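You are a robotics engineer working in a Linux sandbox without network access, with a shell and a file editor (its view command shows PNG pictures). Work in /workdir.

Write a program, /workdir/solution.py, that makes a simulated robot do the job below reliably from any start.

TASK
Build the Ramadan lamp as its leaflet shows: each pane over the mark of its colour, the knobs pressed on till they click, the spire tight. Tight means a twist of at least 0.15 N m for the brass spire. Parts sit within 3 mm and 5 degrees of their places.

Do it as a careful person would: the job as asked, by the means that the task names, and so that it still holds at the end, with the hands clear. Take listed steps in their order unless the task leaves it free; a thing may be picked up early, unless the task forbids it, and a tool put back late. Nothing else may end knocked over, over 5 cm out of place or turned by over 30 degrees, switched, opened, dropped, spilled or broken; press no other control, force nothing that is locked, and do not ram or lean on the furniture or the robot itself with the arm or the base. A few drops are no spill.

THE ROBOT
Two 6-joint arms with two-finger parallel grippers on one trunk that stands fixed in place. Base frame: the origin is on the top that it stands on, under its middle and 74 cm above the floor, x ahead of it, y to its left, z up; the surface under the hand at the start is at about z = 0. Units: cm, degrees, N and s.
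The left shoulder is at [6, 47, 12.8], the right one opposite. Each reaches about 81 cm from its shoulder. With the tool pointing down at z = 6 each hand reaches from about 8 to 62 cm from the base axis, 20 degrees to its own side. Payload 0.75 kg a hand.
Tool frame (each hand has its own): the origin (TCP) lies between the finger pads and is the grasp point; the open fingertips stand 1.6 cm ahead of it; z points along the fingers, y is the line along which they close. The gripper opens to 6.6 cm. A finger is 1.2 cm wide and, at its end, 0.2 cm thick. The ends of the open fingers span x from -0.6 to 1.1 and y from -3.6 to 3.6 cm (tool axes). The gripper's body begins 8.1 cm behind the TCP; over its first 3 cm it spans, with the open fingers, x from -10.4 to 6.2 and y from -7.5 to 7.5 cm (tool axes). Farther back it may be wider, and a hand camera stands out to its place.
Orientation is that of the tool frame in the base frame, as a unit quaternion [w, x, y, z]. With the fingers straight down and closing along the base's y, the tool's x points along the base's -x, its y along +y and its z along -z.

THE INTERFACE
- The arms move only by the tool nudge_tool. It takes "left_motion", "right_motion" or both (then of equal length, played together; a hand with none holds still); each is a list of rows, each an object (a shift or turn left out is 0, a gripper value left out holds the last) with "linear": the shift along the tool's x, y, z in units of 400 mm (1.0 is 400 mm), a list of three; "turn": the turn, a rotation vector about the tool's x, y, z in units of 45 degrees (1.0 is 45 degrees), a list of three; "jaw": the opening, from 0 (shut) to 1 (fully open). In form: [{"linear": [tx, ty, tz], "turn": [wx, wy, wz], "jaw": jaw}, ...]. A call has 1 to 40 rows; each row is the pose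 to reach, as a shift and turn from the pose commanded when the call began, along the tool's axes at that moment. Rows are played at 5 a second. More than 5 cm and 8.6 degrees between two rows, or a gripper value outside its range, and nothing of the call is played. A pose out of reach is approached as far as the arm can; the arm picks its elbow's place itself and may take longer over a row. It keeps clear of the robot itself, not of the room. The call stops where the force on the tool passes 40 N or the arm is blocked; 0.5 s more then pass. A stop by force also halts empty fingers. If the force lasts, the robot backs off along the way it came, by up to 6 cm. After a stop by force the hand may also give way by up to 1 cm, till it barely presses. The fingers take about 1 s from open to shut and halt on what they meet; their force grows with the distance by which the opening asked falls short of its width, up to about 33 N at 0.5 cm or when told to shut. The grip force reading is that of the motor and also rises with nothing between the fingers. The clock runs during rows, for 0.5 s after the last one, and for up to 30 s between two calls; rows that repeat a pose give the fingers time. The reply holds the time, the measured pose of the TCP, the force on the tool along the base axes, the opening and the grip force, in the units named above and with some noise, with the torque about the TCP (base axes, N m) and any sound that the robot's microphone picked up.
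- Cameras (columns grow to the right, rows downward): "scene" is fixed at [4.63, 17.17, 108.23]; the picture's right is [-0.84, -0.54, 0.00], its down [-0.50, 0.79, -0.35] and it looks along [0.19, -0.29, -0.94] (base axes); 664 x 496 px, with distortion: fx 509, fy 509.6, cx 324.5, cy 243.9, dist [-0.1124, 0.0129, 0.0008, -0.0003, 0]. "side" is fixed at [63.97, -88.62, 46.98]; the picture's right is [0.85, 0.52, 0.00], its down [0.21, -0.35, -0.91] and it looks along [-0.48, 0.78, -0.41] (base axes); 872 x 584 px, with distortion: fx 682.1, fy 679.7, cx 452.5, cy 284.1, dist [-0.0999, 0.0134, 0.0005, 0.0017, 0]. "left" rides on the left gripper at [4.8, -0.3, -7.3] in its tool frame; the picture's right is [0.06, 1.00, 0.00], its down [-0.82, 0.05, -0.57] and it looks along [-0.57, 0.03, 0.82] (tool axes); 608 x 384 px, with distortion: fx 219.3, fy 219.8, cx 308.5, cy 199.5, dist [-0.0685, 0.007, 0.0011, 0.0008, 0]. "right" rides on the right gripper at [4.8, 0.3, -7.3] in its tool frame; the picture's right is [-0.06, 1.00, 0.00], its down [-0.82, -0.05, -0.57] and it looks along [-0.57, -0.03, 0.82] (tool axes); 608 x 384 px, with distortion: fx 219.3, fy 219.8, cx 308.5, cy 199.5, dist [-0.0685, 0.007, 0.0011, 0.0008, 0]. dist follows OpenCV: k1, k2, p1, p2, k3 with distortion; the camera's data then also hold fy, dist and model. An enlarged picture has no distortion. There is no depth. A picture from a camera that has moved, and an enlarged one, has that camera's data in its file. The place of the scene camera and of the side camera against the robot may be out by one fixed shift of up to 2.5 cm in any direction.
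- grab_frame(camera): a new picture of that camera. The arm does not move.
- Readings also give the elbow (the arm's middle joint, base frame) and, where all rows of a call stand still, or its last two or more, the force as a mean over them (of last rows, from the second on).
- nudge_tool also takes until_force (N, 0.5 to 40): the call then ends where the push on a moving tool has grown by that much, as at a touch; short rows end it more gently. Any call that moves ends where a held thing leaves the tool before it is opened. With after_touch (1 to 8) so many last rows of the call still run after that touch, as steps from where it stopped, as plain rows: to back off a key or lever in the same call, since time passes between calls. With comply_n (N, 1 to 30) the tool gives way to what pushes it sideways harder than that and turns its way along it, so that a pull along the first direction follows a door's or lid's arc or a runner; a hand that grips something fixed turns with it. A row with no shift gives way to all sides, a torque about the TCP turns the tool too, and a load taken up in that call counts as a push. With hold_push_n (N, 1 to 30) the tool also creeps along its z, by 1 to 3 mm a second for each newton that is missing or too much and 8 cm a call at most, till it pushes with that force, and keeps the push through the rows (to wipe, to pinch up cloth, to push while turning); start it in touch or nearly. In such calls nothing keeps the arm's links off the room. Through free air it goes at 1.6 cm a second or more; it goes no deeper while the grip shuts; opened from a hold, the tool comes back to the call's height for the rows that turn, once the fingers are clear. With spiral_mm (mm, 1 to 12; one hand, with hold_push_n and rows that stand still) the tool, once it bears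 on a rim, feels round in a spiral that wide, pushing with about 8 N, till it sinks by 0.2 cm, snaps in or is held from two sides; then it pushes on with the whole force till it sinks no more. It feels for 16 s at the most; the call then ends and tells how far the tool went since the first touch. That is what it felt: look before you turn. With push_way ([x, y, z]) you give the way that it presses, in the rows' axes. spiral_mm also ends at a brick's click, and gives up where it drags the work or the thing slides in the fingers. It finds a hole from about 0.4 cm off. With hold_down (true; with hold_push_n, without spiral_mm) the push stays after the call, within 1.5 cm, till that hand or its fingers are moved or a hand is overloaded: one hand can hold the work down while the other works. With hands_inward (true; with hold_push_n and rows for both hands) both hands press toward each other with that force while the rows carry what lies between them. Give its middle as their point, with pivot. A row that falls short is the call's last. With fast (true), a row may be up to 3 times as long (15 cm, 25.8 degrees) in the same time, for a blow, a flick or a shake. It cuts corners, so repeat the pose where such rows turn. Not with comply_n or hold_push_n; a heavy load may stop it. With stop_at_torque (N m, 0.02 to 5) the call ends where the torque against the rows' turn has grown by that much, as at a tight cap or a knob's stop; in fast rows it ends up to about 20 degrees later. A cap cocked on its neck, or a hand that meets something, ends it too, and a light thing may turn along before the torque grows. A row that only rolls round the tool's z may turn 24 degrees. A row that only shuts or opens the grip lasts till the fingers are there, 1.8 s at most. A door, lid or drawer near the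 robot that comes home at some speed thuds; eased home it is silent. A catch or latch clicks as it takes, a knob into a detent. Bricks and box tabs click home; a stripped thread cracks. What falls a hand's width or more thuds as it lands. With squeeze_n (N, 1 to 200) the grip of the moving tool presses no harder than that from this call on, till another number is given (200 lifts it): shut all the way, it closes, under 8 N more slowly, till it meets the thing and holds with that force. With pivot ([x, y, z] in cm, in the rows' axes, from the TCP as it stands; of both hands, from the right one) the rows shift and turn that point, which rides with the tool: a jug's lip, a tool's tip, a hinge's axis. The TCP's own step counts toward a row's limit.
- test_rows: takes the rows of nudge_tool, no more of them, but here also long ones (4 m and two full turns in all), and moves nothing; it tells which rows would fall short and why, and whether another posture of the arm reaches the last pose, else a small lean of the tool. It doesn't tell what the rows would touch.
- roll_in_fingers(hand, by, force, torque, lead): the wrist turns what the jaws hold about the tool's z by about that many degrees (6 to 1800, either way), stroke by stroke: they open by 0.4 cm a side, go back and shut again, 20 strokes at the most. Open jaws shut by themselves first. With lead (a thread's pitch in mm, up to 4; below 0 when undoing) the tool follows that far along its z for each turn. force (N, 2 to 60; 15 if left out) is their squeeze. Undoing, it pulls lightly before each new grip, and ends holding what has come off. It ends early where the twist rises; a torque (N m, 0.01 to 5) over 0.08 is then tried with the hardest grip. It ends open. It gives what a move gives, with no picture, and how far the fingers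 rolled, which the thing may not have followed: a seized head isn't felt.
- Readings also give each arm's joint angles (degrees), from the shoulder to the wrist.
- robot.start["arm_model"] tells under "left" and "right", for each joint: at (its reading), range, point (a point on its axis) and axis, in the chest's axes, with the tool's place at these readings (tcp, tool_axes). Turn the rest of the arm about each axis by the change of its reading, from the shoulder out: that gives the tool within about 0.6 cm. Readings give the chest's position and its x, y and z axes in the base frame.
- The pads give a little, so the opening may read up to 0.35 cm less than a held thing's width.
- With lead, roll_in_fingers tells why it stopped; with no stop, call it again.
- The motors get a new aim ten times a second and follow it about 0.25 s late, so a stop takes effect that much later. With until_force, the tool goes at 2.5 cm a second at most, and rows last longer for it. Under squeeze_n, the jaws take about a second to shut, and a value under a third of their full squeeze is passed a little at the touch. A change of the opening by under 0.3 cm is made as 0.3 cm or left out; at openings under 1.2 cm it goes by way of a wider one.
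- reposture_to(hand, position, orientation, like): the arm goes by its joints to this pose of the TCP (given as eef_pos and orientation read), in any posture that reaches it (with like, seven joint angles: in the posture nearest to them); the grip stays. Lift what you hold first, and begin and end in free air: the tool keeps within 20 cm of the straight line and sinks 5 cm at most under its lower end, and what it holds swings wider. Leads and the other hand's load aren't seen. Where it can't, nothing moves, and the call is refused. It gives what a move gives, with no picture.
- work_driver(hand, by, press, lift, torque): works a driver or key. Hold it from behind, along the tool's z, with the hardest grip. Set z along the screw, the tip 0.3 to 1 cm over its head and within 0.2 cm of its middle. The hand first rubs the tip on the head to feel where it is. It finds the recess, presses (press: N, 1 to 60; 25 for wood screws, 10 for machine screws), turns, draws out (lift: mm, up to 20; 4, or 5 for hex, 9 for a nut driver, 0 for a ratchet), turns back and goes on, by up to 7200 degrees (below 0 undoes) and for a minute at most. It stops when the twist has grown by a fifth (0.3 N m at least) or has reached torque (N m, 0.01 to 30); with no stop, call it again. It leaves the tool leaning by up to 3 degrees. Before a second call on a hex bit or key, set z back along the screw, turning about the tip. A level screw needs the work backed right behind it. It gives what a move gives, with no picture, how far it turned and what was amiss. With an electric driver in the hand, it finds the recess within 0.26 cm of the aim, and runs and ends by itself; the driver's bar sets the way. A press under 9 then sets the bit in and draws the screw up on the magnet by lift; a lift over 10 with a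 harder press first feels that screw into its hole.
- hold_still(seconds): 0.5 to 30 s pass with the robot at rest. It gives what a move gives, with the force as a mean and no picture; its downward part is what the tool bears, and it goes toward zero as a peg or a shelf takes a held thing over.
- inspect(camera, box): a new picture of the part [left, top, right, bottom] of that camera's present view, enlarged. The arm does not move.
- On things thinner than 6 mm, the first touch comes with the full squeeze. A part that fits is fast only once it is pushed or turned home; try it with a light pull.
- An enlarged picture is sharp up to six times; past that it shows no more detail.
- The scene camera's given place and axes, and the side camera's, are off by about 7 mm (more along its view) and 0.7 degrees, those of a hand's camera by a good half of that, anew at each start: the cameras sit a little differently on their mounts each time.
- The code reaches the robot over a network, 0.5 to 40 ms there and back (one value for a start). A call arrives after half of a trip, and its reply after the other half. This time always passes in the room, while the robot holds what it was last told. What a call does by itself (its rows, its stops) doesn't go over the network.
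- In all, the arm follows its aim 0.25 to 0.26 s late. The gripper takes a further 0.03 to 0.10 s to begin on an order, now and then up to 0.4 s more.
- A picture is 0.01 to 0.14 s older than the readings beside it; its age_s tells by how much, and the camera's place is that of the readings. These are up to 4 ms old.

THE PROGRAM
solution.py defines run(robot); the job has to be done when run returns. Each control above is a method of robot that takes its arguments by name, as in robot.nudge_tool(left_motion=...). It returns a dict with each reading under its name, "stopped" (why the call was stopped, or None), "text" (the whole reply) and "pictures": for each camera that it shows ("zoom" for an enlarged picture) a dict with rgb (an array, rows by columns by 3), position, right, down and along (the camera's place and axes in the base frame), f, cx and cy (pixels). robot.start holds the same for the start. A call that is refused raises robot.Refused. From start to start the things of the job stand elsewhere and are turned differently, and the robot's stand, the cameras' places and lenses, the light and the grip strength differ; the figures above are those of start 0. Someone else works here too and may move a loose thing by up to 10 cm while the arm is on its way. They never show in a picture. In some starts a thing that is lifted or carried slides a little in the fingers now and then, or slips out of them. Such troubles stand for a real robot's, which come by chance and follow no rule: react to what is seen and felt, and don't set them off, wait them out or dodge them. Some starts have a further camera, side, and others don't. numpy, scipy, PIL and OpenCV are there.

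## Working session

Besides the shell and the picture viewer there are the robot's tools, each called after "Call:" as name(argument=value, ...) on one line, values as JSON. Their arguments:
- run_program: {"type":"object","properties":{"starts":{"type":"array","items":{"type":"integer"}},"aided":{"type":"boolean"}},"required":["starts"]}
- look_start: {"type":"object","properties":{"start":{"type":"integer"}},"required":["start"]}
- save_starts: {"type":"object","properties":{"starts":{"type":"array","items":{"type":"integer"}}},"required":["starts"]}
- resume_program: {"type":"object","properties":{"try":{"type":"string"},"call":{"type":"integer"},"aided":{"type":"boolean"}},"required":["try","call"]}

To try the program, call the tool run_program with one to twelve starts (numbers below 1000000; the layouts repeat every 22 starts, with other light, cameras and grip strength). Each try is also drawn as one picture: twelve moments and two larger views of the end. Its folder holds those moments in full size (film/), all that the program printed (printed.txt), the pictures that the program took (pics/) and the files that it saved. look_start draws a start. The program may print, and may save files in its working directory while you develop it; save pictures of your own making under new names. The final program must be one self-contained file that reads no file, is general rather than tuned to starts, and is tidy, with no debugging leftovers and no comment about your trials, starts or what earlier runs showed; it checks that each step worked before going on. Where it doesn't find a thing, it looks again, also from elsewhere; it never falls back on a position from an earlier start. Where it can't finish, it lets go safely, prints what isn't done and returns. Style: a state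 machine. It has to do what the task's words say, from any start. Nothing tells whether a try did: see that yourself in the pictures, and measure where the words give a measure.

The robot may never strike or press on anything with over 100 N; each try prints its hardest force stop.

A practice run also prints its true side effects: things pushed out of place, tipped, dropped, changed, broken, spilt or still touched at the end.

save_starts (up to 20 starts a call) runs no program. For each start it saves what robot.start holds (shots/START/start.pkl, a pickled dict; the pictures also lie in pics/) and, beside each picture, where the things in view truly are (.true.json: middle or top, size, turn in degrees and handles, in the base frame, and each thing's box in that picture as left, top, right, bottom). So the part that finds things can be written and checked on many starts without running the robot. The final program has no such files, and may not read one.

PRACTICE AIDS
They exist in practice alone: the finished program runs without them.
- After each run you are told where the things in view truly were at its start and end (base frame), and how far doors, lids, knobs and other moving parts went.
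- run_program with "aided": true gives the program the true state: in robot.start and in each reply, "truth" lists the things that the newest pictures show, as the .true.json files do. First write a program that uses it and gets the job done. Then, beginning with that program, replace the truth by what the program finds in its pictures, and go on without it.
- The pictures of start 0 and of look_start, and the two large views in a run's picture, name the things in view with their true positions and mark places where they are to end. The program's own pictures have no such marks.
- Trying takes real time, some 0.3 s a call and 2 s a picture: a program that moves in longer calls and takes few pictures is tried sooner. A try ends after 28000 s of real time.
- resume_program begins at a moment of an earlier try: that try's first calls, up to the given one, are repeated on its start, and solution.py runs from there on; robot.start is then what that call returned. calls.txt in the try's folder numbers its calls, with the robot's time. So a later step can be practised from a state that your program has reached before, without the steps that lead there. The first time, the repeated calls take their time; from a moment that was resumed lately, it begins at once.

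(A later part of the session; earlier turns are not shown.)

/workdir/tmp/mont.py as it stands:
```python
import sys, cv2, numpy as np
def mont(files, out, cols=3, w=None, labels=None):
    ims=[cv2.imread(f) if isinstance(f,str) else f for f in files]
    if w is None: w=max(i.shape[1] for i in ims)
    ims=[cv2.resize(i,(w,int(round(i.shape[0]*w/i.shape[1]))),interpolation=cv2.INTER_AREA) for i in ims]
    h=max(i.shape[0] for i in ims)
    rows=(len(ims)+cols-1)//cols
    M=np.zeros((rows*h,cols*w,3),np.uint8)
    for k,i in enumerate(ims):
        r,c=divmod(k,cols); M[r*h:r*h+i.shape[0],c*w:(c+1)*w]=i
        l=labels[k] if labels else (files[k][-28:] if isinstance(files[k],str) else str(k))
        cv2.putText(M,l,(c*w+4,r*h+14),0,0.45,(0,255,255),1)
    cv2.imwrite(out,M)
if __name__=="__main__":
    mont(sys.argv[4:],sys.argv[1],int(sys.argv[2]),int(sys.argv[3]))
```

View /workdir/tmp/a.png

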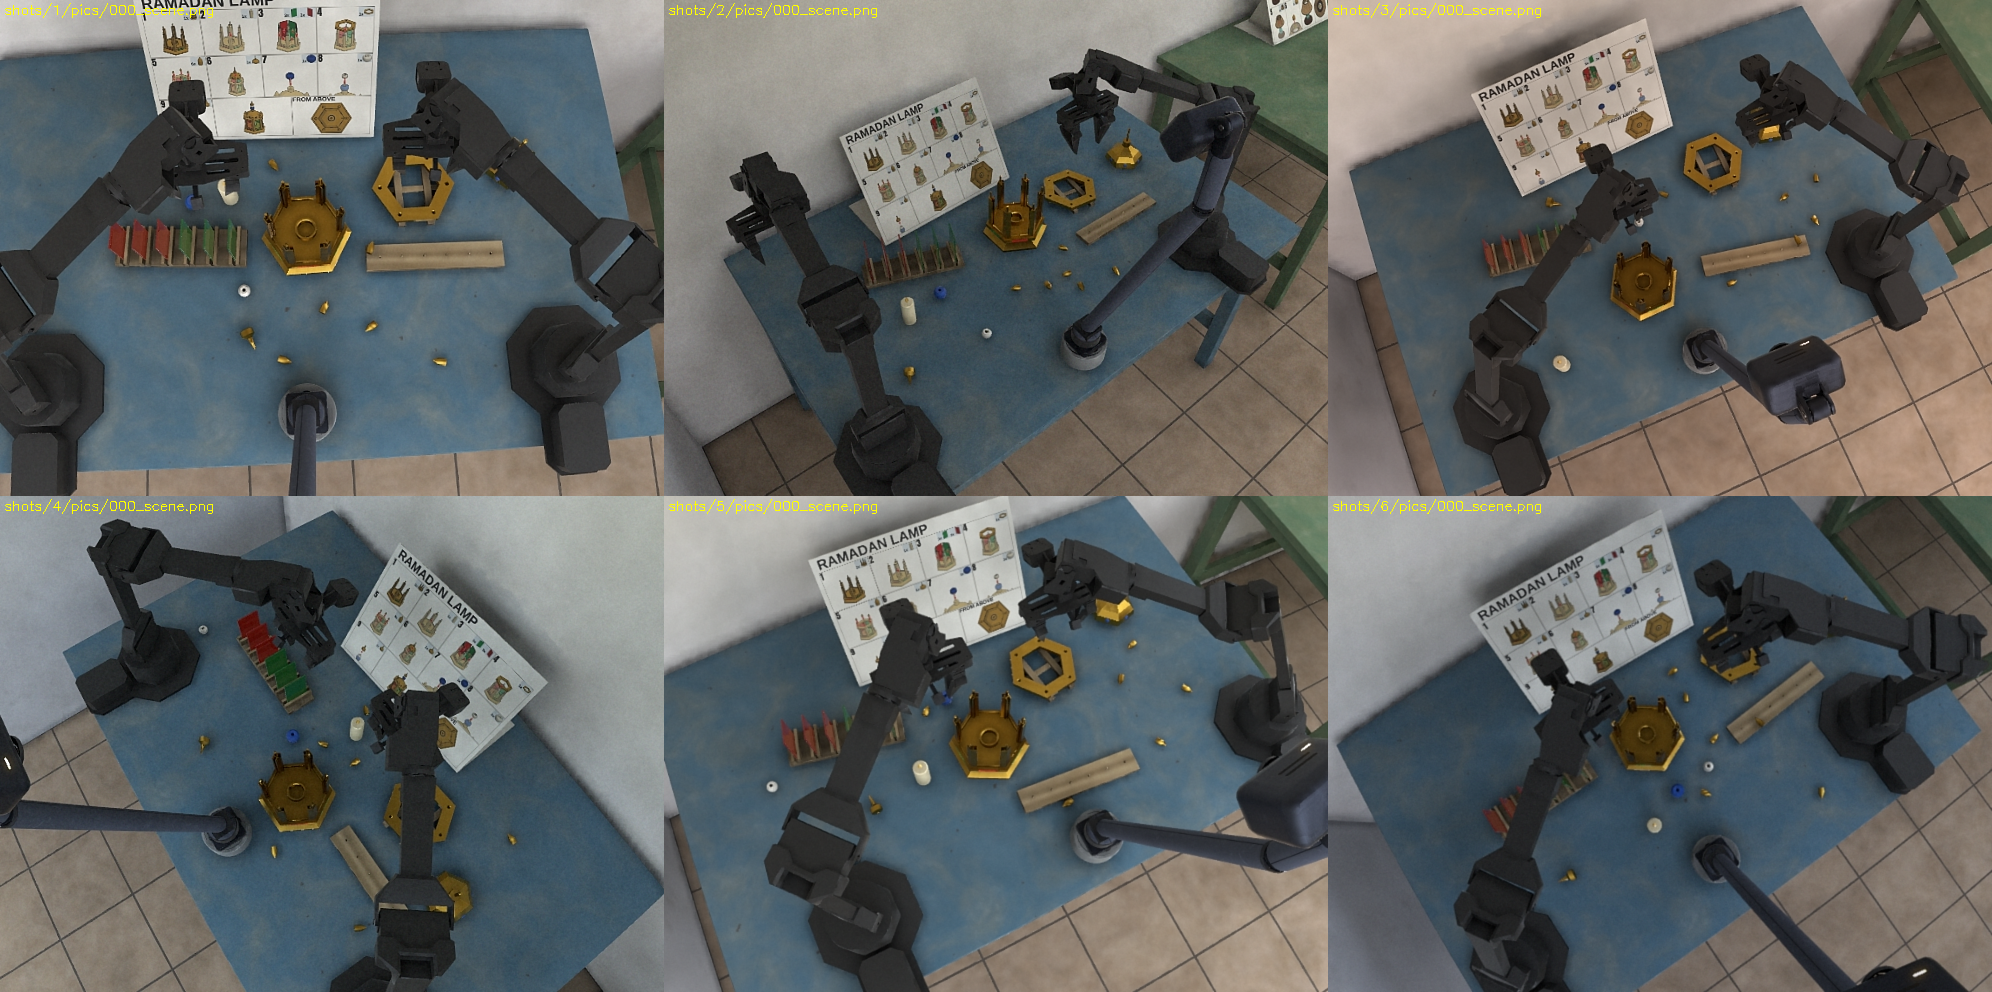

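View /workdir/tmp/b.png

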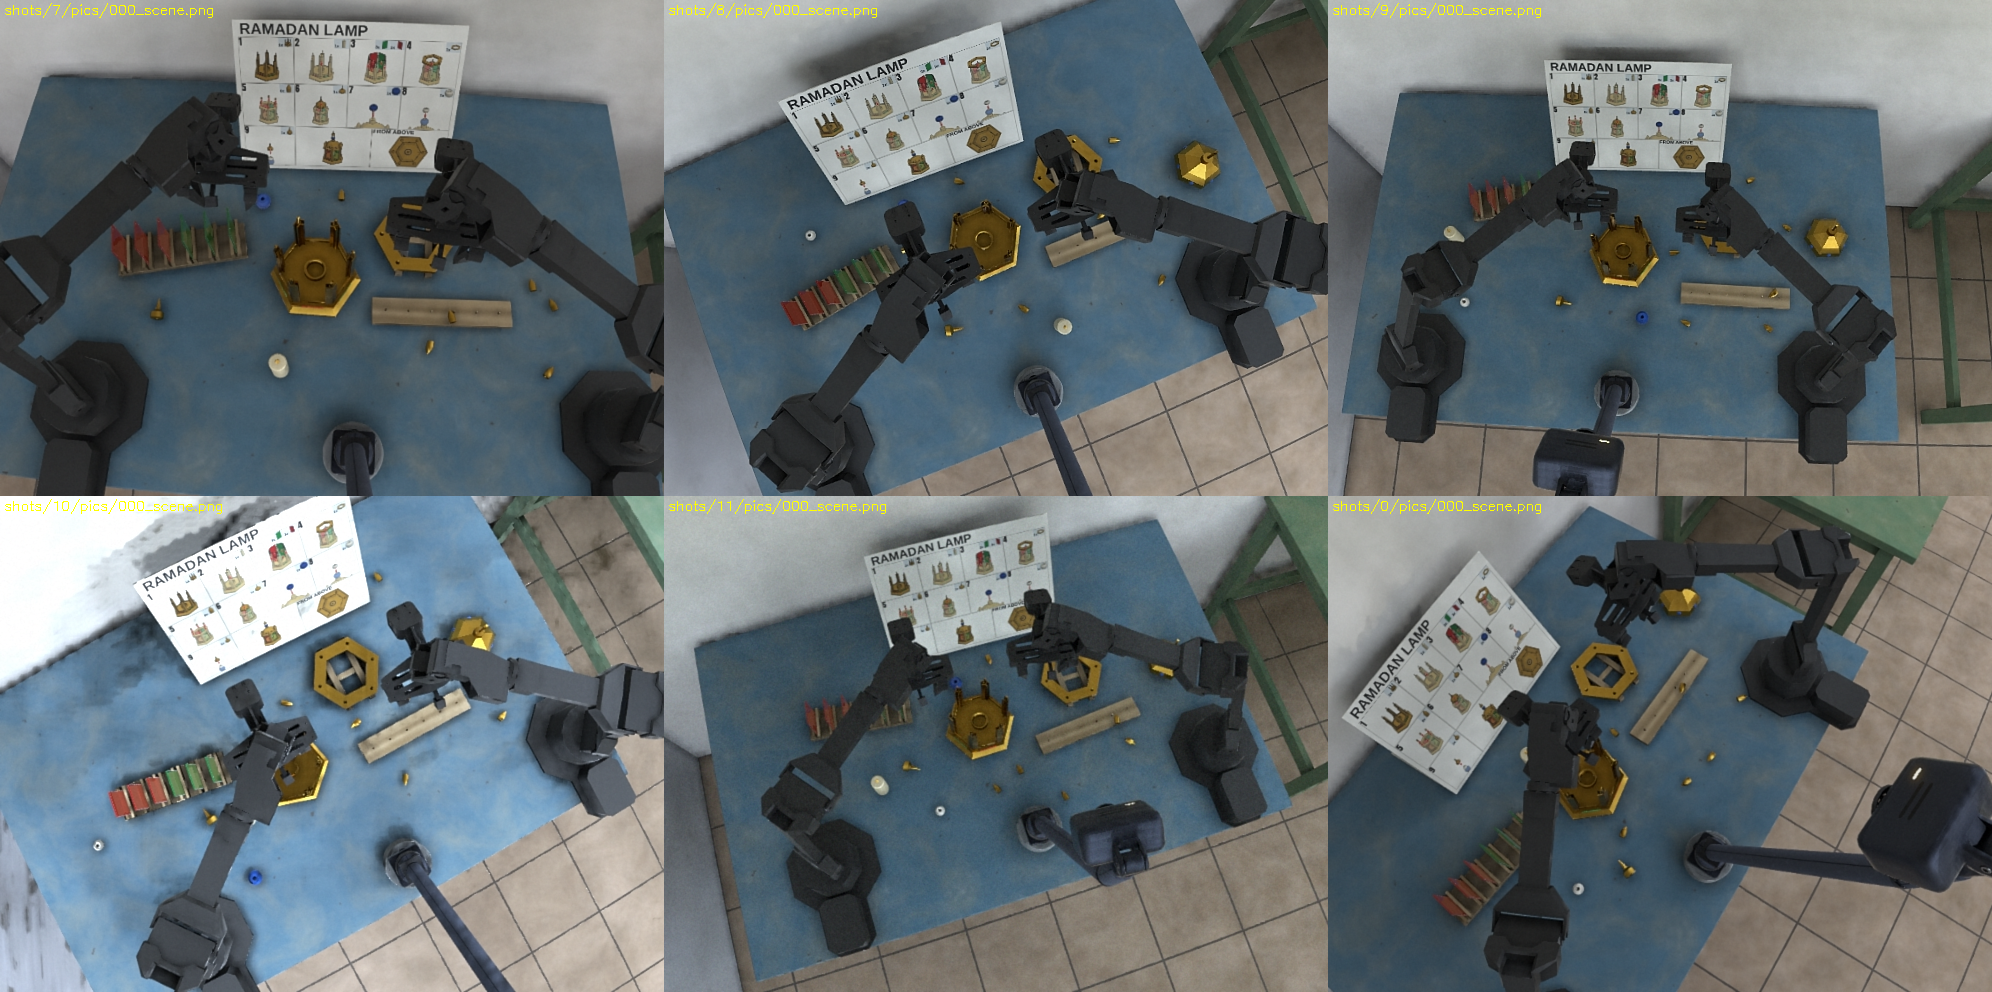

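```bash
cd /workdir
cat > solution.py <<'E'
import numpy as np, time, pickle
from scipy.spatial.transform import Rotation as Rot
def pose(r,h):
    q=r[h+"_orientation"]; T=np.eye(4); T[:3,:3]=Rot.from_quat([q[1],q[2],q[3],q[0]]).as_matrix(); T[:3,3]=r[h+"_eef_pos"]; return T
def row(D,jaw=None):
    d={"linear":list(D[:3,3]/40),"turn":list(np.degrees(Rot.from_matrix(D[:3,:3]).as_rotvec())/45)}
    if jaw is not None: d["jaw"]=jaw
    return d
def run(robot):
    t=time.time(); print("t0",t)
    r=robot.start
    def mv(v,n=1,hold=0):
        t=time.time()
        rows=[{"linear":list(np.array(v)*(i+1)/n/40)} for i in range(n)]
        rows+= [rows[-1]]*hold
        r=robot.nudge_tool(right_motion=rows)
        print(v,r["time_s"],r["right_eef_pos"],r["right_orientation"],r["right_joint angles"],r["right_wrist_force"],list(r.get("pictures",{})),round(time.time()-t,2))
        return r
    r=mv([0,0,0]); print(r["text"])
    mv([0,0,5],2)
    mv([0,0,0],2)
    for i in range(6): mv([0.1,0,0])
    for i in range(8): mv([-0.1,0,0])
    for i in range(6): mv([0,0.1,0])
    for i in range(8): mv([0,-0.1,0])
    for i in range(8): mv([0,0,-0.2])
    for i in range(8): mv([0,0,0.2])
    t=time.time(); r=robot.grab_frame(camera="right"); print(time.time()-t, r["text"], r.keys())
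    t=time.time(); r=robot.inspect(camera="right",box=[200,100,400,226]); print(time.time()-t, r["text"], r.keys())
    r=robot.test_rows(right_motion=[{"linear":[-1,0,0]}]); print(r)
    print("t1",time.time())
E
```

```text
(no output)
```

Call:
run_program(starts=[0,1,2,3], aided=true)

```text
start 0: the program ran to its end; ended at 34 s after 50 calls; force stops 0; side effects: none; picture: runs/003_start0/film.png
truly, at the start (base frame, cm): six-sided frame middle [29.8, 0.2, 7.3], turned -79.0 degrees; battery candle middle [42.9, 3.2, 4.3], turned 54.0 degrees; red pane middle [37.0, 36.1, 5.7], turned -6.0 degrees; green pane middle [35.6, 23.6, 5.7], turned -6.0 degrees; red pane middle [36.6, 32.0, 5.7], turned -6.0 degrees; green pane middle [35.2, 19.4, 5.7], turned -6.0 degrees; red pane middle [36.1, 27.8, 5.7], turned -6.0 degrees; green pane middle [34.7, 15.3, 5.7], turned -6.0 degrees; six-sided collar middle [42.2, -23.7, 1.7], turned -95.0 degrees; brass dome middle [38.5, -50.7, 5.9], turned 92.0 degrees; large blue bead middle [23.2, 35.8, 1.1], turned -105.0 degrees; small white bead middle [18.8, 19.7, 0.8], turned 31.0 degrees; corner knob middle [11.9, -35.8, 0.6], turned 147.0 degrees; corner knob middle [17.6, 4.9, 0.6], turned -168.0 degrees; corner knob middle [10.7, -19.2, 0.6], turned -5.0 degrees; corner knob middle [32.1, -12.6, 0.6], turned -102.0 degrees
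truly, at the end (base frame, cm): six-sided frame middle [29.8, 0.2, 7.3], turned -79.0 degrees; battery candle middle [42.9, 3.2, 4.3], turned 54.0 degrees; red pane middle [37.0, 36.1, 5.7], turned -6.0 degrees; green pane middle [35.6, 23.6, 5.7], turned -6.0 degrees; red pane middle [36.6, 32.0, 5.7], turned -6.0 degrees; green pane middle [35.2, 19.4, 5.7], turned -6.0 degrees; red pane middle [36.1, 27.8, 5.7], turned -6.0 degrees; green pane middle [34.7, 15.3, 5.7], turned -6.0 degrees; six-sided collar middle [42.2, -23.7, 1.7], turned -95.0 degrees; brass dome middle [38.5, -50.7, 5.9], turned 92.0 degrees; large blue bead middle [23.2, 35.8, 1.1], turned -105.0 degrees; small white bead middle [18.8, 19.7, 0.8], turned 31.0 degrees; corner knob middle [11.9, -35.8, 0.6], turned 147.0 degrees; corner knob middle [17.6, 4.9, 0.6], turned -168.0 degrees; corner knob middle [10.7, -19.2, 0.6], turned -5.0 degrees; corner knob middle [32.1, -12.6, 0.6], turned -102.0 degrees
'pictures'])
{'stopped': None, 'text': 'right hand would fall short: row 1 (row 1: the arm is stretched; short by 19.8 cm and 0.0 degrees; no clear posture reaches the last pose from here)', 'right hand would fall short': 'row 1 (row 1: the arm is stretched; short by 19.8 cm and 0.0 degrees; no clear posture reaches the last pose from here)', 'truth': [{'name': 'six-sided frame', 'centre': [29.8, 0.2, 7.3], 'size': [17.1, 14.8, 14.6], 'yaw': -79.0, 'tilt': 0, 'foot_top_z': [0.0, 14.6]}, {'name': 'battery candle', 'centre': [42.9, 3.2, 4.3], 'size': [3.0, 3.0, 8.6], 'yaw': 54.0, 'tilt': 0, 'foot_top_z': [0.0, 8.6]}, {'name': 'red pane', 'centre': [37.0, 36.1, 5.7], 'size': [5.4, 0.3, 9.0], 'yaw': -6.0, 'tilt': 0, 'foot_top_z': [1.2, 10.2]}, {'name': 'green pane', 'centre': [35.6, 23.6, 5.7], 'size':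 [5.4, 0.3, 9.0], 'yaw': -6.0, 'tilt': 0, 'foot_top_z': [1.2, 10.2]}, {'name': 'red pane', 'centre': [36.6, 32.0, 5.7], 'size': [5.4, 0.3, 9.0], 'yaw': -6.0, 'tilt': 0, 'foot_top_z': [1.2, 10.2]}, {'name': 'green pane', 'centre': [35.2, 19.4, 5.7], 'size': [5.4, 0.3, 9.0], 'yaw': -6.0, 'tilt': 0, 'foot_top_z': [1.2, 10.2]}, {'name': 'red pane', 'centre': [36.1, 27.8, 5.7], 'size': [5.4, 0.3, 9.0], 'yaw': -6.0, 'tilt': 0, 'foot_top_z': [1.2, 10.2]}, {'name': 'green pane', 'centre': [34.7, 15.3, 5.7], 'size': [5.4, 0.3, 9.0], 'yaw': -6.0, 'tilt': 0, 'foot_top_z': [1.2, 10.2]}, {'name': 'six-sided collar', 'centre': [42.2, -23.7, 1.7], 'size': [15.9, 13.8, 1.0], 'yaw': -95.0, 'tilt': 0, 'foot_top_z': [1.2, 2.2]}, {'name': 'brass dome', 'centre': [38.5, -50.7, 5.9], 'size': [11.1, 9.6, 11.7], 'yaw': 92.0, 'tilt': 0, 'foot_top_z': [0.0, 11.7]}, {'name': 'large blue bead', 'centre': [23.2, 35.8, 1.1], 'size': [3.0, 2.9, 2.2], 'yaw': -105.0, 'tilt': 0, 'foot_top_z': [0.0, 2.2]}, {'name': 'small white bead', 'centre': [18.8, 19.7, 0.8], 'size': [2.2, 2.1, 1.6], 'yaw': 31.0, 'tilt': 0, 'foot_top_z': [0.0, 1.6]}, {'name': 'corner knob', 'centre': [11.9, -35.8, 0.6], 'size': [1.3, 1.3, 2.4], 'yaw': 147.0, 'tilt': 90, 'foot_top_z': [-0.2, 1.4]}, {'name': 'corner knob', 'centre': [17.6, 4.9, 0.6], 'size': [1.3, 1.3, 2.4], 'yaw': -168.0, 'tilt': 90, 'foot_top_z': [-0.2, 1.4]}, {'name': 'corner knob', 'centre': [10.7, -19.2, 0.6], 'size': [1.3, 1.3, 2.4], 'yaw': -5.0, 'tilt': 90, 'foot_top_z': [-0.2, 1.4]}, {'name': 'corner knob', 'centre': [32.1, -12.6, 0.6], 'size': [1.3, 1.3, 2.4], 'yaw': -102.0, 'tilt': 90, 'foot_top_z': [-0.2, 1.4]}], 'pictures': {}}
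t1 1798551878.8347003

start 1: the program ran to its end; ended at 34 s after 50 calls; force stops 0; side effects: none; picture: runs/003_start1/film.png
truly, at the start (base frame, cm): six-sided frame middle [32.7, -1.4, 7.3], turned -89.0 degrees; battery candle middle [41.2, 12.9, 4.3], turned 76.0 degrees; red pane middle [32.1, 32.9, 5.7], turned -3.0 degrees; green pane middle [31.4, 20.4, 5.7], turned -3.0 degrees; red pane middle [31.9, 28.7, 5.7], turned -3.0 degrees; green pane middle [31.1, 16.2, 5.7], turned -3.0 degrees; red pane middle [31.6, 24.5, 5.7], turned -3.0 degrees; green pane middle [30.8, 12.0, 5.7], turned -3.0 degrees; six-sided collar middle [40.9, -22.3, 1.7], turned -89.0 degrees; brass dome middle [45.0, -42.1, 5.9], turned -14.0 degrees; large blue bead middle [40.4, 20.1, 1.1], turned 45.0 degrees; small white bead middle [22.6, 10.6, 0.8], turned 36.0 degrees; corner knob middle [9.4, 3.6, 0.6], turned 158.0 degrees; corner knob middle [18.7, -4.0, 0.6], turned -118.0 degrees; corner knob middle [29.2, -13.2, 1.9], turned -73.0 degrees; corner knob middle [47.1, 4.3, 0.6], turned 125.0 degrees
truly, at the end (base frame, cm): six-sided frame middle [32.7, -1.4, 7.3], turned -89.0 degrees; battery candle middle [41.2, 12.9, 4.3], turned 76.0 degrees; red pane middle [32.1, 32.9, 5.7], turned -3.0 degrees; green pane middle [31.4, 20.4, 5.7], turned -3.0 degrees; red pane middle [31.9, 28.7, 5.7], turned -3.0 degrees; green pane middle [31.1, 16.2, 5.7], turned -3.0 degrees; red pane middle [31.6, 24.5, 5.7], turned -3.0 degrees; green pane middle [30.8, 12.0, 5.7], turned -3.0 degrees; six-sided collar middle [40.9, -22.3, 1.7], turned -89.0 degrees; brass dome middle [45.0, -42.1, 5.9], turned -14.0 degrees; large blue bead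 middle [40.4, 20.1, 1.1], turned 45.0 degrees; small white bead middle [22.6, 10.6, 0.8], turned 36.0 degrees; corner knob middle [9.4, 3.6, 0.6], turned 158.0 degrees; corner knob middle [18.7, -4.0, 0.6], turned -118.0 degrees; corner knob middle [29.2, -13.2, 1.9], turned -73.0 degrees; corner knob middle [47.1, 4.3, 0.6], turned 125.0 degrees
uth', 'pictures'])
{'stopped': None, 'text': 'right hand would fall short: row 1 (row 1: the arm is stretched; short by 21.9 cm and 0.0 degrees; no clear posture reaches the last pose from here)', 'right hand would fall short': 'row 1 (row 1: the arm is stretched; short by 21.9 cm and 0.0 degrees; no clear posture reaches the last pose from here)', 'truth': [{'name': 'six-sided frame', 'centre': [32.7, -1.4, 7.3], 'size': [17.1, 14.8, 14.6], 'yaw': -89.0, 'tilt': 0, 'foot_top_z': [0.0, 14.6]}, {'name': 'battery candle', 'centre': [41.2, 12.9, 4.3], 'size': [3.0, 3.0, 8.6], 'yaw': 76.0, 'tilt': 0, 'foot_top_z': [0.0, 8.6]}, {'name': 'red pane', 'centre': [32.1, 32.9, 5.7], 'size': [5.4, 0.3, 9.0], 'yaw': -3.0, 'tilt': 0, 'foot_top_z': [1.2, 10.2]}, {'name': 'green pane', 'centre': [31.4, 20.4, 5.7], 'size': [5.4, 0.3, 9.0], 'yaw': -3.0, 'tilt': 0, 'foot_top_z': [1.2, 10.2]}, {'name': 'red pane', 'centre': [31.9, 28.7, 5.7], 'size': [5.4, 0.3, 9.0], 'yaw': -3.0, 'tilt': 0, 'foot_top_z': [1.2, 10.2]}, {'name': 'green pane', 'centre': [31.1, 16.2, 5.7], 'size': [5.4, 0.3, 9.0], 'yaw': -3.0, 'tilt': 0, 'foot_top_z': [1.2, 10.2]}, {'name': 'red pane', 'centre': [31.6, 24.5, 5.7], 'size': [5.4, 0.3, 9.0], 'yaw': -3.0, 'tilt': 0, 'foot_top_z': [1.2, 10.2]}, {'name': 'green pane', 'centre': [30.8, 12.0, 5.7], 'size': [5.4, 0.3, 9.0], 'yaw': -3.0, 'tilt': 0, 'foot_top_z': [1.2, 10.2]}, {'name': 'six-sided collar', 'centre': [40.9, -22.3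, 1.7], 'size': [15.9, 13.8, 1.0], 'yaw': -89.0, 'tilt': 0, 'foot_top_z': [1.2, 2.2]}, {'name': 'brass dome', 'centre': [45.0, -42.1, 5.9], 'size': [11.1, 9.6, 11.7], 'yaw': -14.0, 'tilt': 0, 'foot_top_z': [0.0, 11.7]}, {'name': 'large blue bead', 'centre': [40.4, 20.1, 1.1], 'size': [3.0, 2.9, 2.2], 'yaw': 45.0, 'tilt': 0, 'foot_top_z': [0.0, 2.2]}, {'name': 'small white bead', 'centre': [22.6, 10.6, 0.8], 'size': [2.2, 2.1, 1.6], 'yaw': 36.0, 'tilt': 0, 'foot_top_z': [0.0, 1.6]}, {'name': 'corner knob', 'centre': [9.4, 3.6, 0.6], 'size': [1.3, 1.3, 2.4], 'yaw': 158.0, 'tilt': 90, 'foot_top_z': [-0.2, 1.4]}, {'name': 'corner knob', 'centre': [18.7, -4.0, 0.6], 'size': [1.3, 1.3, 2.4], 'yaw': -118.0, 'tilt': 90, 'foot_top_z': [-0.2, 1.4]}, {'name': 'corner knob', 'centre': [29.2, -13.2, 1.9], 'size': [1.3, 1.3, 2.4], 'yaw': -73.0, 'tilt': 90, 'foot_top_z': [1.2, 2.5]}, {'name': 'corner knob', 'centre': [47.1, 4.3, 0.6], 'size': [1.3, 1.3, 2.4], 'yaw': 125.0, 'tilt': 90, 'foot_top_z': [-0.2, 1.4]}], 'pictures': {}}
t1 1798551878.76935

start 2: the program ran to its end; ended at 35 s after 50 calls; force stops 0; side effects: none; picture: runs/003_start2/film.png
truly, at the start (base frame, cm): six-sided frame middle [38.5, -11.6, 7.3], turned 1.0 degrees; battery candle middle [30.7, 26.2, 4.3], turned -163.0 degrees; red pane middle [47.5, 26.8, 5.7], turned -20.0 degrees; green pane middle [43.1, 15.0, 5.7], turned -20.0 degrees; red pane middle [46.0, 22.9, 5.7], turned -20.0 degrees; green pane middle [41.6, 11.0, 5.7], turned -20.0 degrees; red pane middle [44.6, 18.9, 5.7], turned -20.0 degrees; green pane middle [40.2, 7.1, 5.7], turned -20.0 degrees; six-sided collar middle [40.4, -32.5, 1.7], turned -98.0 degrees; brass dome middle [41.6, -55.7, 5.9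], turned 108.0 degrees; large blue bead middle [32.4, 16.5, 1.1], turned -90.0 degrees; small white bead middle [16.5, 14.5, 0.8], turned -141.0 degrees; corner knob middle [11.6, -22.3, 0.6], turned 73.0 degrees; corner knob middle [22.9, 1.1, 0.6], turned -19.0 degrees; corner knob middle [25.5, -17.1, 0.6], turned 114.0 degrees; corner knob middle [18.7, -11.8, 0.6], turned -11.0 degrees
truly, at the end (base frame, cm): six-sided frame middle [38.5, -11.6, 7.3], turned 1.0 degrees; battery candle middle [30.7, 26.2, 4.3], turned -163.0 degrees; red pane middle [47.5, 26.8, 5.7], turned -20.0 degrees; green pane middle [43.1, 15.0, 5.7], turned -20.0 degrees; red pane middle [46.0, 22.9, 5.7], turned -20.0 degrees; green pane middle [41.6, 11.0, 5.7], turned -20.0 degrees; red pane middle [44.6, 18.9, 5.7], turned -20.0 degrees; green pane middle [40.2, 7.1, 5.7], turned -20.0 degrees; six-sided collar middle [40.4, -32.5, 1.7], turned -98.0 degrees; brass dome middle [41.6, -55.7, 5.9], turned 108.0 degrees; large blue bead middle [32.4, 16.5, 1.1], turned -90.0 degrees; small white bead middle [16.5, 14.5, 0.8], turned -141.0 degrees; corner knob middle [11.6, -22.3, 0.6], turned 73.0 degrees; corner knob middle [22.9, 1.1, 0.6], turned -19.0 degrees; corner knob middle [25.5, -17.1, 0.6], turned 114.0 degrees; corner knob middle [18.7, -11.8, 0.6], turned -11.0 degrees
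s'])
{'stopped': None, 'text': 'right hand would fall short: row 1 (row 1: the arm is stretched; short by 18.2 cm and 0.0 degrees; no clear posture reaches the last pose from here)', 'right hand would fall short': 'row 1 (row 1: the arm is stretched; short by 18.2 cm and 0.0 degrees; no clear posture reaches the last pose from here)', 'truth': [{'name': 'six-sided frame', 'centre': [38.5, -11.6, 7.3], 'size': [17.1, 14.8, 14.6], 'yaw': 1.0, 'tilt': 0, 'foot_top_z': [0.0, 14.6]}, {'name': 'battery candle', 'centre': [30.7, 26.2, 4.3], 'size': [3.0, 3.0, 8.6], 'yaw': -163.0, 'tilt': 0, 'foot_top_z': [0.0, 8.6]}, {'name': 'red pane', 'centre': [47.5, 26.8, 5.7], 'size': [5.4, 0.3, 9.0], 'yaw': -20.0, 'tilt': 0, 'foot_top_z': [1.2, 10.2]}, {'name': 'green pane', 'centre': [43.1, 15.0, 5.7], 'size': [5.4, 0.3, 9.0], 'yaw': -20.0, 'tilt': 0, 'foot_top_z': [1.2, 10.2]}, {'name': 'red pane', 'centre': [46.0, 22.9, 5.7], 'size': [5.4, 0.3, 9.0], 'yaw': -20.0, 'tilt': 0, 'foot_top_z': [1.2, 10.2]}, {'name': 'green pane', 'centre': [41.6, 11.0, 5.7], 'size': [5.4, 0.3, 9.0], 'yaw': -20.0, 'tilt': 0, 'foot_top_z': [1.2, 10.2]}, {'name': 'red pane', 'centre': [44.6, 18.9, 5.7], 'size': [5.4, 0.3, 9.0], 'yaw': -20.0, 'tilt': 0, 'foot_top_z': [1.2, 10.2]}, {'name': 'green pane', 'centre': [40.2, 7.1, 5.7], 'size': [5.4, 0.3, 9.0], 'yaw': -20.0, 'tilt': 0, 'foot_top_z': [1.2, 10.2]}, {'name': 'six-sided collar', 'centre': [40.4, -32.5, 1.7], 'size': [15.9, 13.8, 1.0], 'yaw': -98.0, 'tilt': 0, 'foot_top_z': [1.2, 2.2]}, {'name': 'brass dome', 'centre': [41.6, -55.7, 5.9], 'size': [11.1, 9.6, 11.7], 'yaw': 108.0, 'tilt': 0, 'foot_top_z': [0.0, 11.7]}, {'name': 'large blue bead', 'centre': [32.4, 16.5, 1.1], 'size': [3.0, 2.9, 2.2], 'yaw': -90.0, 'tilt': 0, 'foot_top_z': [0.0, 2.2]}, {'name':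 'small white bead', 'centre': [16.5, 14.5, 0.8], 'size': [2.2, 2.1, 1.6], 'yaw': -141.0, 'tilt': 0, 'foot_top_z': [0.0, 1.6]}, {'name': 'corner knob', 'centre': [11.6, -22.3, 0.6], 'size': [1.3, 1.3, 2.4], 'yaw': 73.0, 'tilt': 90, 'foot_top_z': [-0.2, 1.4]}, {'name': 'corner knob', 'centre': [22.9, 1.1, 0.6], 'size': [1.3, 1.3, 2.4], 'yaw': -19.0, 'tilt': 90, 'foot_top_z': [-0.2, 1.4]}, {'name': 'corner knob', 'centre': [25.5, -17.1, 0.6], 'size': [1.3, 1.3, 2.4], 'yaw': 114.0, 'tilt': 90, 'foot_top_z': [-0.2, 1.4]}, {'name': 'corner knob', 'centre': [18.7, -11.8, 0.6], 'size': [1.3, 1.3, 2.4], 'yaw': -11.0, 'tilt': 90, 'foot_top_z': [-0.2, 1.4]}], 'pictures': {}}
t1 1798551877.5362768

start 3: the program ran to its end; ended at 34 s after 50 calls; force stops 0; side effects: none; picture: runs/003_start3/film.png
truly, at the start (base frame, cm): six-sided frame middle [19.8, 6.6, 7.3], turned -28.0 degrees; battery candle middle [9.6, 30.6, 4.3], turned 31.0 degrees; red pane middle [38.8, 37.1, 5.7], turned -7.0 degrees; green pane middle [37.3, 24.6, 5.7], turned -7.0 degrees; red pane middle [38.3, 33.0, 5.7], turned -7.0 degrees; green pane middle [36.7, 20.4, 5.7], turned -7.0 degrees; red pane middle [37.8, 28.8, 5.7], turned -7.0 degrees; green pane middle [36.2, 16.3, 5.7], turned -7.0 degrees; six-sided collar middle [41.5, -21.0, 1.7], turned -90.0 degrees; brass dome middle [46.2, -38.0, 5.9], turned -41.0 degrees; large blue bead middle [42.5, 0.9, 1.1], turned -37.0 degrees; small white bead middle [34.4, 1.8, 0.8], turned 53.0 degrees; corner knob middle [12.2, -12.8, 0.6], turned 0.0 degrees; corner knob middle [15.5, -31.4, 1.8], turned -86.0 degrees; corner knob middle [26.7, -33.6, 0.6], turned 17.0 degrees; corner knob middle [38.9, -6.6,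 0.6], turned -49.0 degrees
truly, at the end (base frame, cm): six-sided frame middle [19.8, 6.6, 7.3], turned -28.0 degrees; battery candle middle [9.6, 30.6, 4.3], turned 31.0 degrees; red pane middle [38.8, 37.1, 5.7], turned -7.0 degrees; green pane middle [37.3, 24.6, 5.7], turned -7.0 degrees; red pane middle [38.3, 33.0, 5.7], turned -7.0 degrees; green pane middle [36.7, 20.4, 5.7], turned -7.0 degrees; red pane middle [37.8, 28.8, 5.7], turned -7.0 degrees; green pane middle [36.2, 16.3, 5.7], turned -7.0 degrees; six-sided collar middle [41.5, -21.0, 1.7], turned -90.0 degrees; brass dome middle [46.2, -38.0, 5.9], turned -41.0 degrees; large blue bead middle [42.5, 0.9, 1.1], turned -37.0 degrees; small white bead middle [34.4, 1.8, 0.8], turned 53.0 degrees; corner knob middle [12.2, -12.8, 0.6], turned 0.0 degrees; corner knob middle [15.5, -31.4, 1.8], turned -86.0 degrees; corner knob middle [26.7, -33.6, 0.6], turned 17.0 degrees; corner knob middle [38.9, -6.6, 0.6], turned -49.0 degrees
ruth', 'pictures'])
{'stopped': None, 'text': 'right hand would fall short: row 1 (row 1: the arm is stretched; short by 19.9 cm and 0.0 degrees; no clear posture reaches the last pose from here)', 'right hand would fall short': 'row 1 (row 1: the arm is stretched; short by 19.9 cm and 0.0 degrees; no clear posture reaches the last pose from here)', 'truth': [{'name': 'six-sided frame', 'centre': [19.8, 6.6, 7.3], 'size': [17.1, 14.8, 14.6], 'yaw': -28.0, 'tilt': 0, 'foot_top_z': [0.0, 14.6]}, {'name': 'battery candle', 'centre': [9.6, 30.6, 4.3], 'size': [3.0, 3.0, 8.6], 'yaw': 31.0, 'tilt': 0, 'foot_top_z': [0.0, 8.6]}, {'name': 'red pane', 'centre': [38.8, 37.1, 5.7], 'size': [5.4, 0.3, 9.0], 'yaw': -7.0, 'tilt': 0, 'foot_top_z': [1.2, 10.2]}, {'name': 'green pane',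 'centre': [37.3, 24.6, 5.7], 'size': [5.4, 0.3, 9.0], 'yaw': -7.0, 'tilt': 0, 'foot_top_z': [1.2, 10.2]}, {'name': 'red pane', 'centre': [38.3, 33.0, 5.7], 'size': [5.4, 0.3, 9.0], 'yaw': -7.0, 'tilt': 0, 'foot_top_z': [1.2, 10.2]}, {'name': 'green pane', 'centre': [36.7, 20.4, 5.7], 'size': [5.4, 0.3, 9.0], 'yaw': -7.0, 'tilt': 0, 'foot_top_z': [1.2, 10.2]}, {'name': 'red pane', 'centre': [37.8, 28.8, 5.7], 'size': [5.4, 0.3, 9.0], 'yaw': -7.0, 'tilt': 0, 'foot_top_z': [1.2, 10.2]}, {'name': 'green pane', 'centre': [36.2, 16.3, 5.7], 'size': [5.4, 0.3, 9.0], 'yaw': -7.0, 'tilt': 0, 'foot_top_z': [1.2, 10.2]}, {'name': 'six-sided collar', 'centre': [41.5, -21.0, 1.7], 'size': [15.9, 13.8, 1.0], 'yaw': -90.0, 'tilt': 0, 'foot_top_z': [1.2, 2.2]}, {'name': 'brass dome', 'centre': [46.2, -38.0, 5.9], 'size': [11.1, 9.6, 11.7], 'yaw': -41.0, 'tilt': 0, 'foot_top_z': [0.0, 11.7]}, {'name': 'large blue bead', 'centre': [42.5, 0.9, 1.1], 'size': [3.0, 2.9, 2.2], 'yaw': -37.0, 'tilt': 0, 'foot_top_z': [0.0, 2.2]}, {'name': 'small white bead', 'centre': [34.4, 1.8, 0.8], 'size': [2.2, 2.1, 1.6], 'yaw': 53.0, 'tilt': 0, 'foot_top_z': [0.0, 1.6]}, {'name': 'corner knob', 'centre': [12.2, -12.8, 0.6], 'size': [1.3, 1.3, 2.4], 'yaw': 0.0, 'tilt': 90, 'foot_top_z': [-0.2, 1.4]}, {'name': 'corner knob', 'centre': [15.5, -31.4, 1.8], 'size': [1.3, 1.3, 2.4], 'yaw': -86.0, 'tilt': 90, 'foot_top_z': [1.0, 2.6]}, {'name': 'corner knob', 'centre': [26.7, -33.6, 0.6], 'size': [1.3, 1.3, 2.4], 'yaw': 17.0, 'tilt': 90, 'foot_top_z': [-0.2, 1.4]}, {'name': 'corner knob', 'centre': [38.9, -6.6, 0.6], 'size': [1.3, 1.3, 2.4], 'yaw': -49.0, 'tilt': 90, 'foot_top_z': [-0.2, 1.4]}], 'pictures': {}}
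t1 1798551877.818105
```

```bash
cd /workdir; ls runs; grep -h "^t[01] " runs/*/printed.txt; cat runs/003_start0/printed.txt | cut -c1-220
```

```text
002_start0
003_start0
003_start1
003_start2
003_start3
t0 1798551851.6047914
t1 1798551878.8347003
t0 1798551851.5642076
t1 1798551878.76935
t0 1798551850.9356518
t1 1798551877.5362768
t0 1798551851.2408516
t1 1798551877.818105
t0 1798551851.6047914
[0, 0, 0] 0.8 [34.03, -24.19, 25.84] [-0.003, -0.002, 1.0, -0.004] [39.2, 1.1, 0.0, 82.9, -0.1, 96.7, 38.9] [1.0, -0.5, 0.0] [] 0.48
time_s: 0.8
left_eef_pos: [28.78, 1.96, 22.78]
left_orientation: [-0.004, 0.003, 1.0, 0.009]
left_wrist_force: [4.3, -8.7, 5.8]
left_mean force: [3.27, -6.14, 3.48]
left_wrist_torque: [0.17, 0.13, 0.02]
left_gripper_width: 6.59
left_gripper_force: 0.1
left_joint angles: [63.2, 35.4, 0.0, 37.2, 0.0, 108.6, 62.8]
left_elbow: [16.0, 27.19, 33.83]
right_eef_pos: [34.03, -24.19, 25.84]
right_orientation: [-0.003, -0.002, 1.0, -0.004]
right_wrist_force: [1.0, -0.5, 0.0]
right_mean force: [-0.13, -0.01, -0.03]
right_wrist_torque: [0.01, 0.01, 0.02]
right_gripper_width: 6.59
right_gripper_force: 0.0
right_joint angles: [39.2, 1.1, 0.0, 82.9, -0.1, 96.7, 38.9]
right_elbow: [11.09, -42.9, 42.7]
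right joints allow a turn about the tool's z of: [130.0, -210.0]
chest position: [0.01, 0.01, 12.81]
chest axes: [[1.0, 0.0, 0.0], [0.0, 1.0, 0.0], [0.0, 0.0, 1.0]]
[0, 0, 5] 1.7 [34.13, -24.15, 21.02] [-0.003, -0.002, 1.0, -0.004] [39.2, 1.1, 0.0, 92.1, -0.1, 87.5, 38.9] [2.4, 2.5, 1.7] [] 0.58
[0, 0, 0] 2.6 [34.13, -24.15, 20.97] [-0.003, -0.002, 1.0, -0.004] [39.2, 1.1, 0.0, 92.2, -0.1, 87.4, 38.9] [2.7, 2.2, 2.6] [] 0.63
[0.1, 0, 0] 3.3 [34.06, -24.22, 20.88] [-0.004, -0.002, 1.0, -0.005] [39.2, 1.1, 0.0, 92.4, -0.1, 87.3, 38.9] [4.0, 3.4, 2.6] [] 0.51
[0.1, 0, 0] 4.0 [33.96, -24.18, 20.73] [-0.006, -0.003, 1.0, -0.007] [39.3, 1.1, 0.0, 92.7, -0.1, 87.3, 39.0] [4.6, 3.3, 2.4] [] 0.52
[0.1, 0, 0] 4.7 [33.95, -24.19, 20.72] [-0.006, -0.003, 1.0, -0.007] [39.3, 1.1, 0.0, 92.8, -0.1, 87.3, 39.0] [4.4, 3.5, 2.1] [] 0.51
[0.1, 0, 0] 5.5 [33.83, -24.18, 20.56] [-0.008, -0.003, 1.0, -0.008] [39.4, 1.0, 0.0, 93.1, -0.1, 87.1, 39.1] [6.3, 4.6, 2.2] [] 0.51
[0.1, 0, 0] 6.2 [33.71, -24.19, 20.55] [-0.008, -0.003, 1.0, -0.008] [39.5, 0.9, 0.0, 93.3, -0.1, 87.1, 39.2] [5.7, 5.0, 1.8] [] 0.82
[0.1, 0, 0] 6.9 [33.59, -24.18, 20.56] [-0.008, -0.003, 1.0, -0.008] [39.7, 0.7, 0.0, 93.5, -0.1, 87.1, 39.3] [5.1, 4.0, 2.2] [] 0.5
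[-0.1, 0, 0] 7.6 [33.58, -24.18, 20.56] [-0.008, -0.003, 1.0, -0.008] [39.7, 0.7, 0.0, 93.5, -0.1, 87.1, 39.3] [3.9, 3.3, -0.4] [] 0.49
[-0.1, 0, 0] 8.3 [33.58, -24.18, 20.56] [-0.008, -0.003, 1.0, -0.008] [39.7, 0.7, 0.0, 93.5, -0.1, 87.1, 39.3] [2.0, 2.2, -0.1] [] 0.49
[-0.1, 0, 0] 9.0 [33.6, -24.17, 20.57] [-0.007, -0.003, 1.0, -0.008] [39.7, 0.7, 0.0, 93.5, -0.1, 87.0, 39.3] [0.9, 1.0, 0.0] [] 0.5
[-0.1, 0, 0] 9.8 [33.68, -24.26, 20.58] [-0.007, -0.002, 1.0, -0.008] [39.5, 0.7, 0.0, 93.5, -0.1, 87.0, 39.2] [-0.4, -0.2, -1.6] [] 0.53
[-0.1, 0, 0] 10.5 [33.7, -24.25, 20.6] [-0.007, -0.002, 1.0, -0.007] [39.5, 0.7, 0.0, 93.4, -0.1, 87.0, 39.2] [-1.3, -1.3, -2.7] [] 0.49
[-0.1, 0, 0] 11.2 [33.74, -24.32, 20.62] [-0.006, -0.002, 1.0, -0.007] [39.3, 0.7, 0.0, 93.4, -0.1, 87.0, 39.1] [-1.5, -1.7, -1.6] [] 0.76
[-0.1, 0, 0] 11.9 [33.8, -24.28, 20.7] [-0.005, -0.002, 1.0, -0.006] [39.3, 0.7, 0.0, 93.3, -0.1, 87.0, 39.0] [-5.1, -1.7, -2.3] [] 0.52
[-0.1, 0, 0] 12.6 [33.89, -24.28, 20.79] [-0.004, -0.003, 1.0, -0.005] [39.3, 0.7, 0.0, 93.1, -0.2, 87.0, 39.0] [-3.9, -3.5, -2.0] [] 0.51
[0, 0.1, 0] 13.3 [34.08, -24.27, 20.85] [-0.004, -0.002, 1.0, -0.004] [39.1, 0.8, 0.0, 92.8, -0.2, 87.0, 38.9] [-4.7, -3.5, -2.8] [] 0.5
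[0, 0.1, 0] 14.1 [34.1, -24.25, 20.88] [-0.003, -0.002, 1.0, -0.004] [39.1, 0.8, 0.0, 92.7, -0.2, 87.1, 38.9] [-4.4, -4.6, -3.4] [] 0.51
[0, 0.1, 0] 14.8 [34.02, -24.14, 20.86] [-0.004, -0.003, 1.0, -0.004] [39.3, 0.9, 0.0, 92.7, -0.2, 87.1, 39.0] [-4.0, -2.7, -2.6] [] 0.51
[0, 0.1, 0] 15.5 [34.07, -23.97, 20.87] [-0.003, -0.003, 1.0, -0.004] [39.4, 1.2, 0.0, 92.3, -0.2, 87.1, 39.1] [-4.6, -3.9, -2.7] [] 0.53
[0, 0.1, 0] 16.2 [34.08, -23.97, 20.88] [-0.003, -0.003, 1.0, -0.004] [39.4, 1.2, 0.0, 92.3, -0.2, 87.1, 39.1] [-4.0, -4.2, -2.7] [] 0.78
[0, 0.1, 0] 16.9 [34.04, -23.88, 20.79] [-0.003, -0.002, 1.0, -0.005] [39.6, 1.3, 0.0, 92.3, -0.2, 87.1, 39.3] [-4.2, -3.5, -2.2] [] 0.5
[0, -0.1, 0] 17.6 [34.05, -23.87, 20.8] [-0.003, -0.002, 1.0, -0.005] [39.6, 1.3, 0.0, 92.3, -0.2, 87.1, 39.3] [-4.0, -4.0, -2.2] [] 0.5
[0, -0.1, 0] 18.4 [34.05, -23.87, 20.81] [-0.003, -0.002, 1.0, -0.005] [39.6, 1.3, 0.0, 92.2, -0.2, 87.1, 39.3] [-3.3, -2.0, -2.2] [] 0.53
[0, -0.1, 0] 19.1 [34.06, -23.87, 20.81] [-0.003, -0.002, 1.0, -0.004] [39.6, 1.3, 0.0, 92.2, -0.2, 87.1, 39.3] [-0.7, 0.4, -1.3] [] 0.51
[0, -0.1, 0] 19.8 [34.13, -23.97, 20.85] [-0.003, -0.002, 1.0, -0.004] [39.4, 1.3, 0.0, 92.2, -0.2, 87.1, 39.1] [0.5, -0.6, 0.2] [] 0.51
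[0, -0.1, 0] 20.5 [34.19, -24.02, 20.83] [-0.003, -0.002, 1.0, -0.005] [39.3, 1.3, 0.0, 92.2, -0.2, 87.1, 39.0] [1.3, 2.5, 1.5] [] 0.51
[0, -0.1, 0] 21.2 [34.23, -24.09, 20.84] [-0.003, -0.002, 1.0, -0.005] [39.2, 1.3, 0.0, 92.2, -0.2, 87.1, 38.9] [1.5, 1.0, 0.2] [] 0.87
[0, -0.1, 0] 21.9 [34.25, -24.15, 20.82] [-0.003, -0.002, 1.0, -0.005] [39.0, 1.3, 0.0, 92.2, -0.2, 87.1, 38.8] [1.8, 0.7, 0.5] [] 0.54
[0, -0.1, 0] 22.7 [34.32, -24.22, 20.81] [-0.003, -0.002, 1.0, -0.005] [38.9, 1.3, 0.0, 92.3, -0.2, 87.1, 38.7] [3.1, 2.8, 1.5] [] 0.5
[0, 0, -0.2] 23.4 [34.28, -24.25, 20.81] [-0.004, -0.002, 1.0, -0.006] [38.9, 1.3, 0.0, 92.3, -0.2, 87.2, 38.7] [1.6, 1.5, 0.2] [] 0.51
[0, 0, -0.2] 24.1 [34.15, -24.34, 20.85] [-0.007, -0.002, 1.0, -0.008] [38.9, 1.3, 0.0, 92.3, -0.2, 87.6, 38.7] [0.9, 1.7, -0.7] [] 0.5
[0, 0, -0.2] 24.8 [34.1, -24.38, 20.91] [-0.009, -0.002, 1.0, -0.009] [38.9, 1.3, 0.0, 92.1, -0.2, 88.1, 38.7] [-1.5, -1.8, -3.8] [] 0.51
[0, 0, -0.2] 25.5 [34.08, -24.38, 21.14] [-0.009, -0.002, 1.0, -0.01] [38.9, 1.3, 0.0, 91.7, -0.2, 88.5, 38.7] [-1.8, -1.2, -2.8] [] 0.55
[0, 0, -0.2] 26.2 [34.11, -24.37, 21.37] [-0.009, -0.002, 1.0, -0.009] [38.9, 1.3, 0.0, 91.3, -0.2, 88.9, 38.7] [-2.0, -0.9, -2.4] [] 0.76
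[0, 0, -0.2] 27.0 [34.1, -24.41, 21.5] [-0.01, -0.002, 1.0, -0.01] [38.9, 1.2, 0.0, 91.1, -0.2, 89.3, 38.7] [-1.2, -0.4, -3.6] [] 0.54
[0, 0, -0.2] 27.7 [34.07, -24.41, 21.59] [-0.01, -0.002, 1.0, -0.011] [38.9, 1.2, 0.0, 90.9, -0.2, 89.5, 38.7] [-0.6, 0.0, -3.1] [] 0.53
[0, 0, -0.2] 28.4 [34.05, -24.44, 21.75] [-0.01, -0.002, 1.0, -0.011] [38.9, 1.2, 0.0, 90.6, -0.2, 89.9, 38.7] [0.0, -0.1, -3.3] [] 0.54
[0, 0, 0.2] 29.1 [34.05, -24.44, 21.77] [-0.01, -0.002, 1.0, -0.011] [38.9, 1.2, 0.0, 90.6, -0.2, 89.9, 38.7] [2.8, 1.0, -1.5] [] 0.53
[0, 0, 0.2] 29.8 [34.13, -24.39, 21.78] [-0.008, -0.002, 1.0, -0.009] [38.9, 1.2, 0.0, 90.6, -0.2, 89.6, 38.6] [1.5, 1.7, -0.2] [] 0.53
[0, 0, 0.2] 30.5 [34.22, -24.31, 21.78] [-0.005, -0.002, 1.0, -0.007] [38.9, 1.2, 0.0, 90.6, -0.2, 89.2, 38.6] [2.9, 2.4, 2.3] [] 0.55
[0, 0, 0.2] 31.3 [34.28, -24.27, 21.7] [-0.004, -0.002, 1.0, -0.006] [38.9, 1.2, 0.0, 90.8, -0.2, 88.9, 38.6] [4.2, 3.0, 2.2] [] 0.87
[0, 0, 0.2] 32.0 [34.22, -24.31, 21.38] [-0.005, -0.002, 1.0, -0.007] [38.9, 1.2, 0.0, 91.4, -0.2, 88.4, 38.6] [5.2, 3.2, 2.3] [] 0.58
[0, 0, 0.2] 32.7 [34.25, -24.3, 21.26] [-0.004, -0.002, 1.0, -0.006] [38.9, 1.2, 0.0, 91.6, -0.2, 88.1, 38.6] [3.9, 2.6, 2.6] [] 0.52
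[0, 0, 0.2] 33.4 [34.25, -24.29, 21.12] [-0.003, -0.002, 1.0, -0.005] [38.9, 1.1, 0.0, 91.9, -0.2, 87.7, 38.6] [4.5, 3.4, 2.1] [] 0.52
[0, 0, 0.2] 34.1 [34.25, -24.3, 20.85] [-0.003, -0.002, 1.0, -0.005] [38.9, 1.1, 0.0, 92.4, -0.2, 87.2, 38.6] [2.9, 3.7, 2.1] [] 0.52
0.5187573432922363 taken dict_keys(['stopped', 'text', 'taken', 'truth', 'pictures'])
0.42763614654541016 2.95 times; it has an f, cx and cy of its own dict_keys(['stopped', 'text', '2.95 times; it has an f, cx and cy of its own', 'truth', 'pictures'])
{'stopped': None, 'text': 'right hand would fall short: row 1 (row 1: the arm is stretched; short by 19.8 cm and 0.0 degrees; no clear posture reaches the last pose from here)', 'right hand would fall short': 'row 1 (row
t1 1798551878.8347003
```

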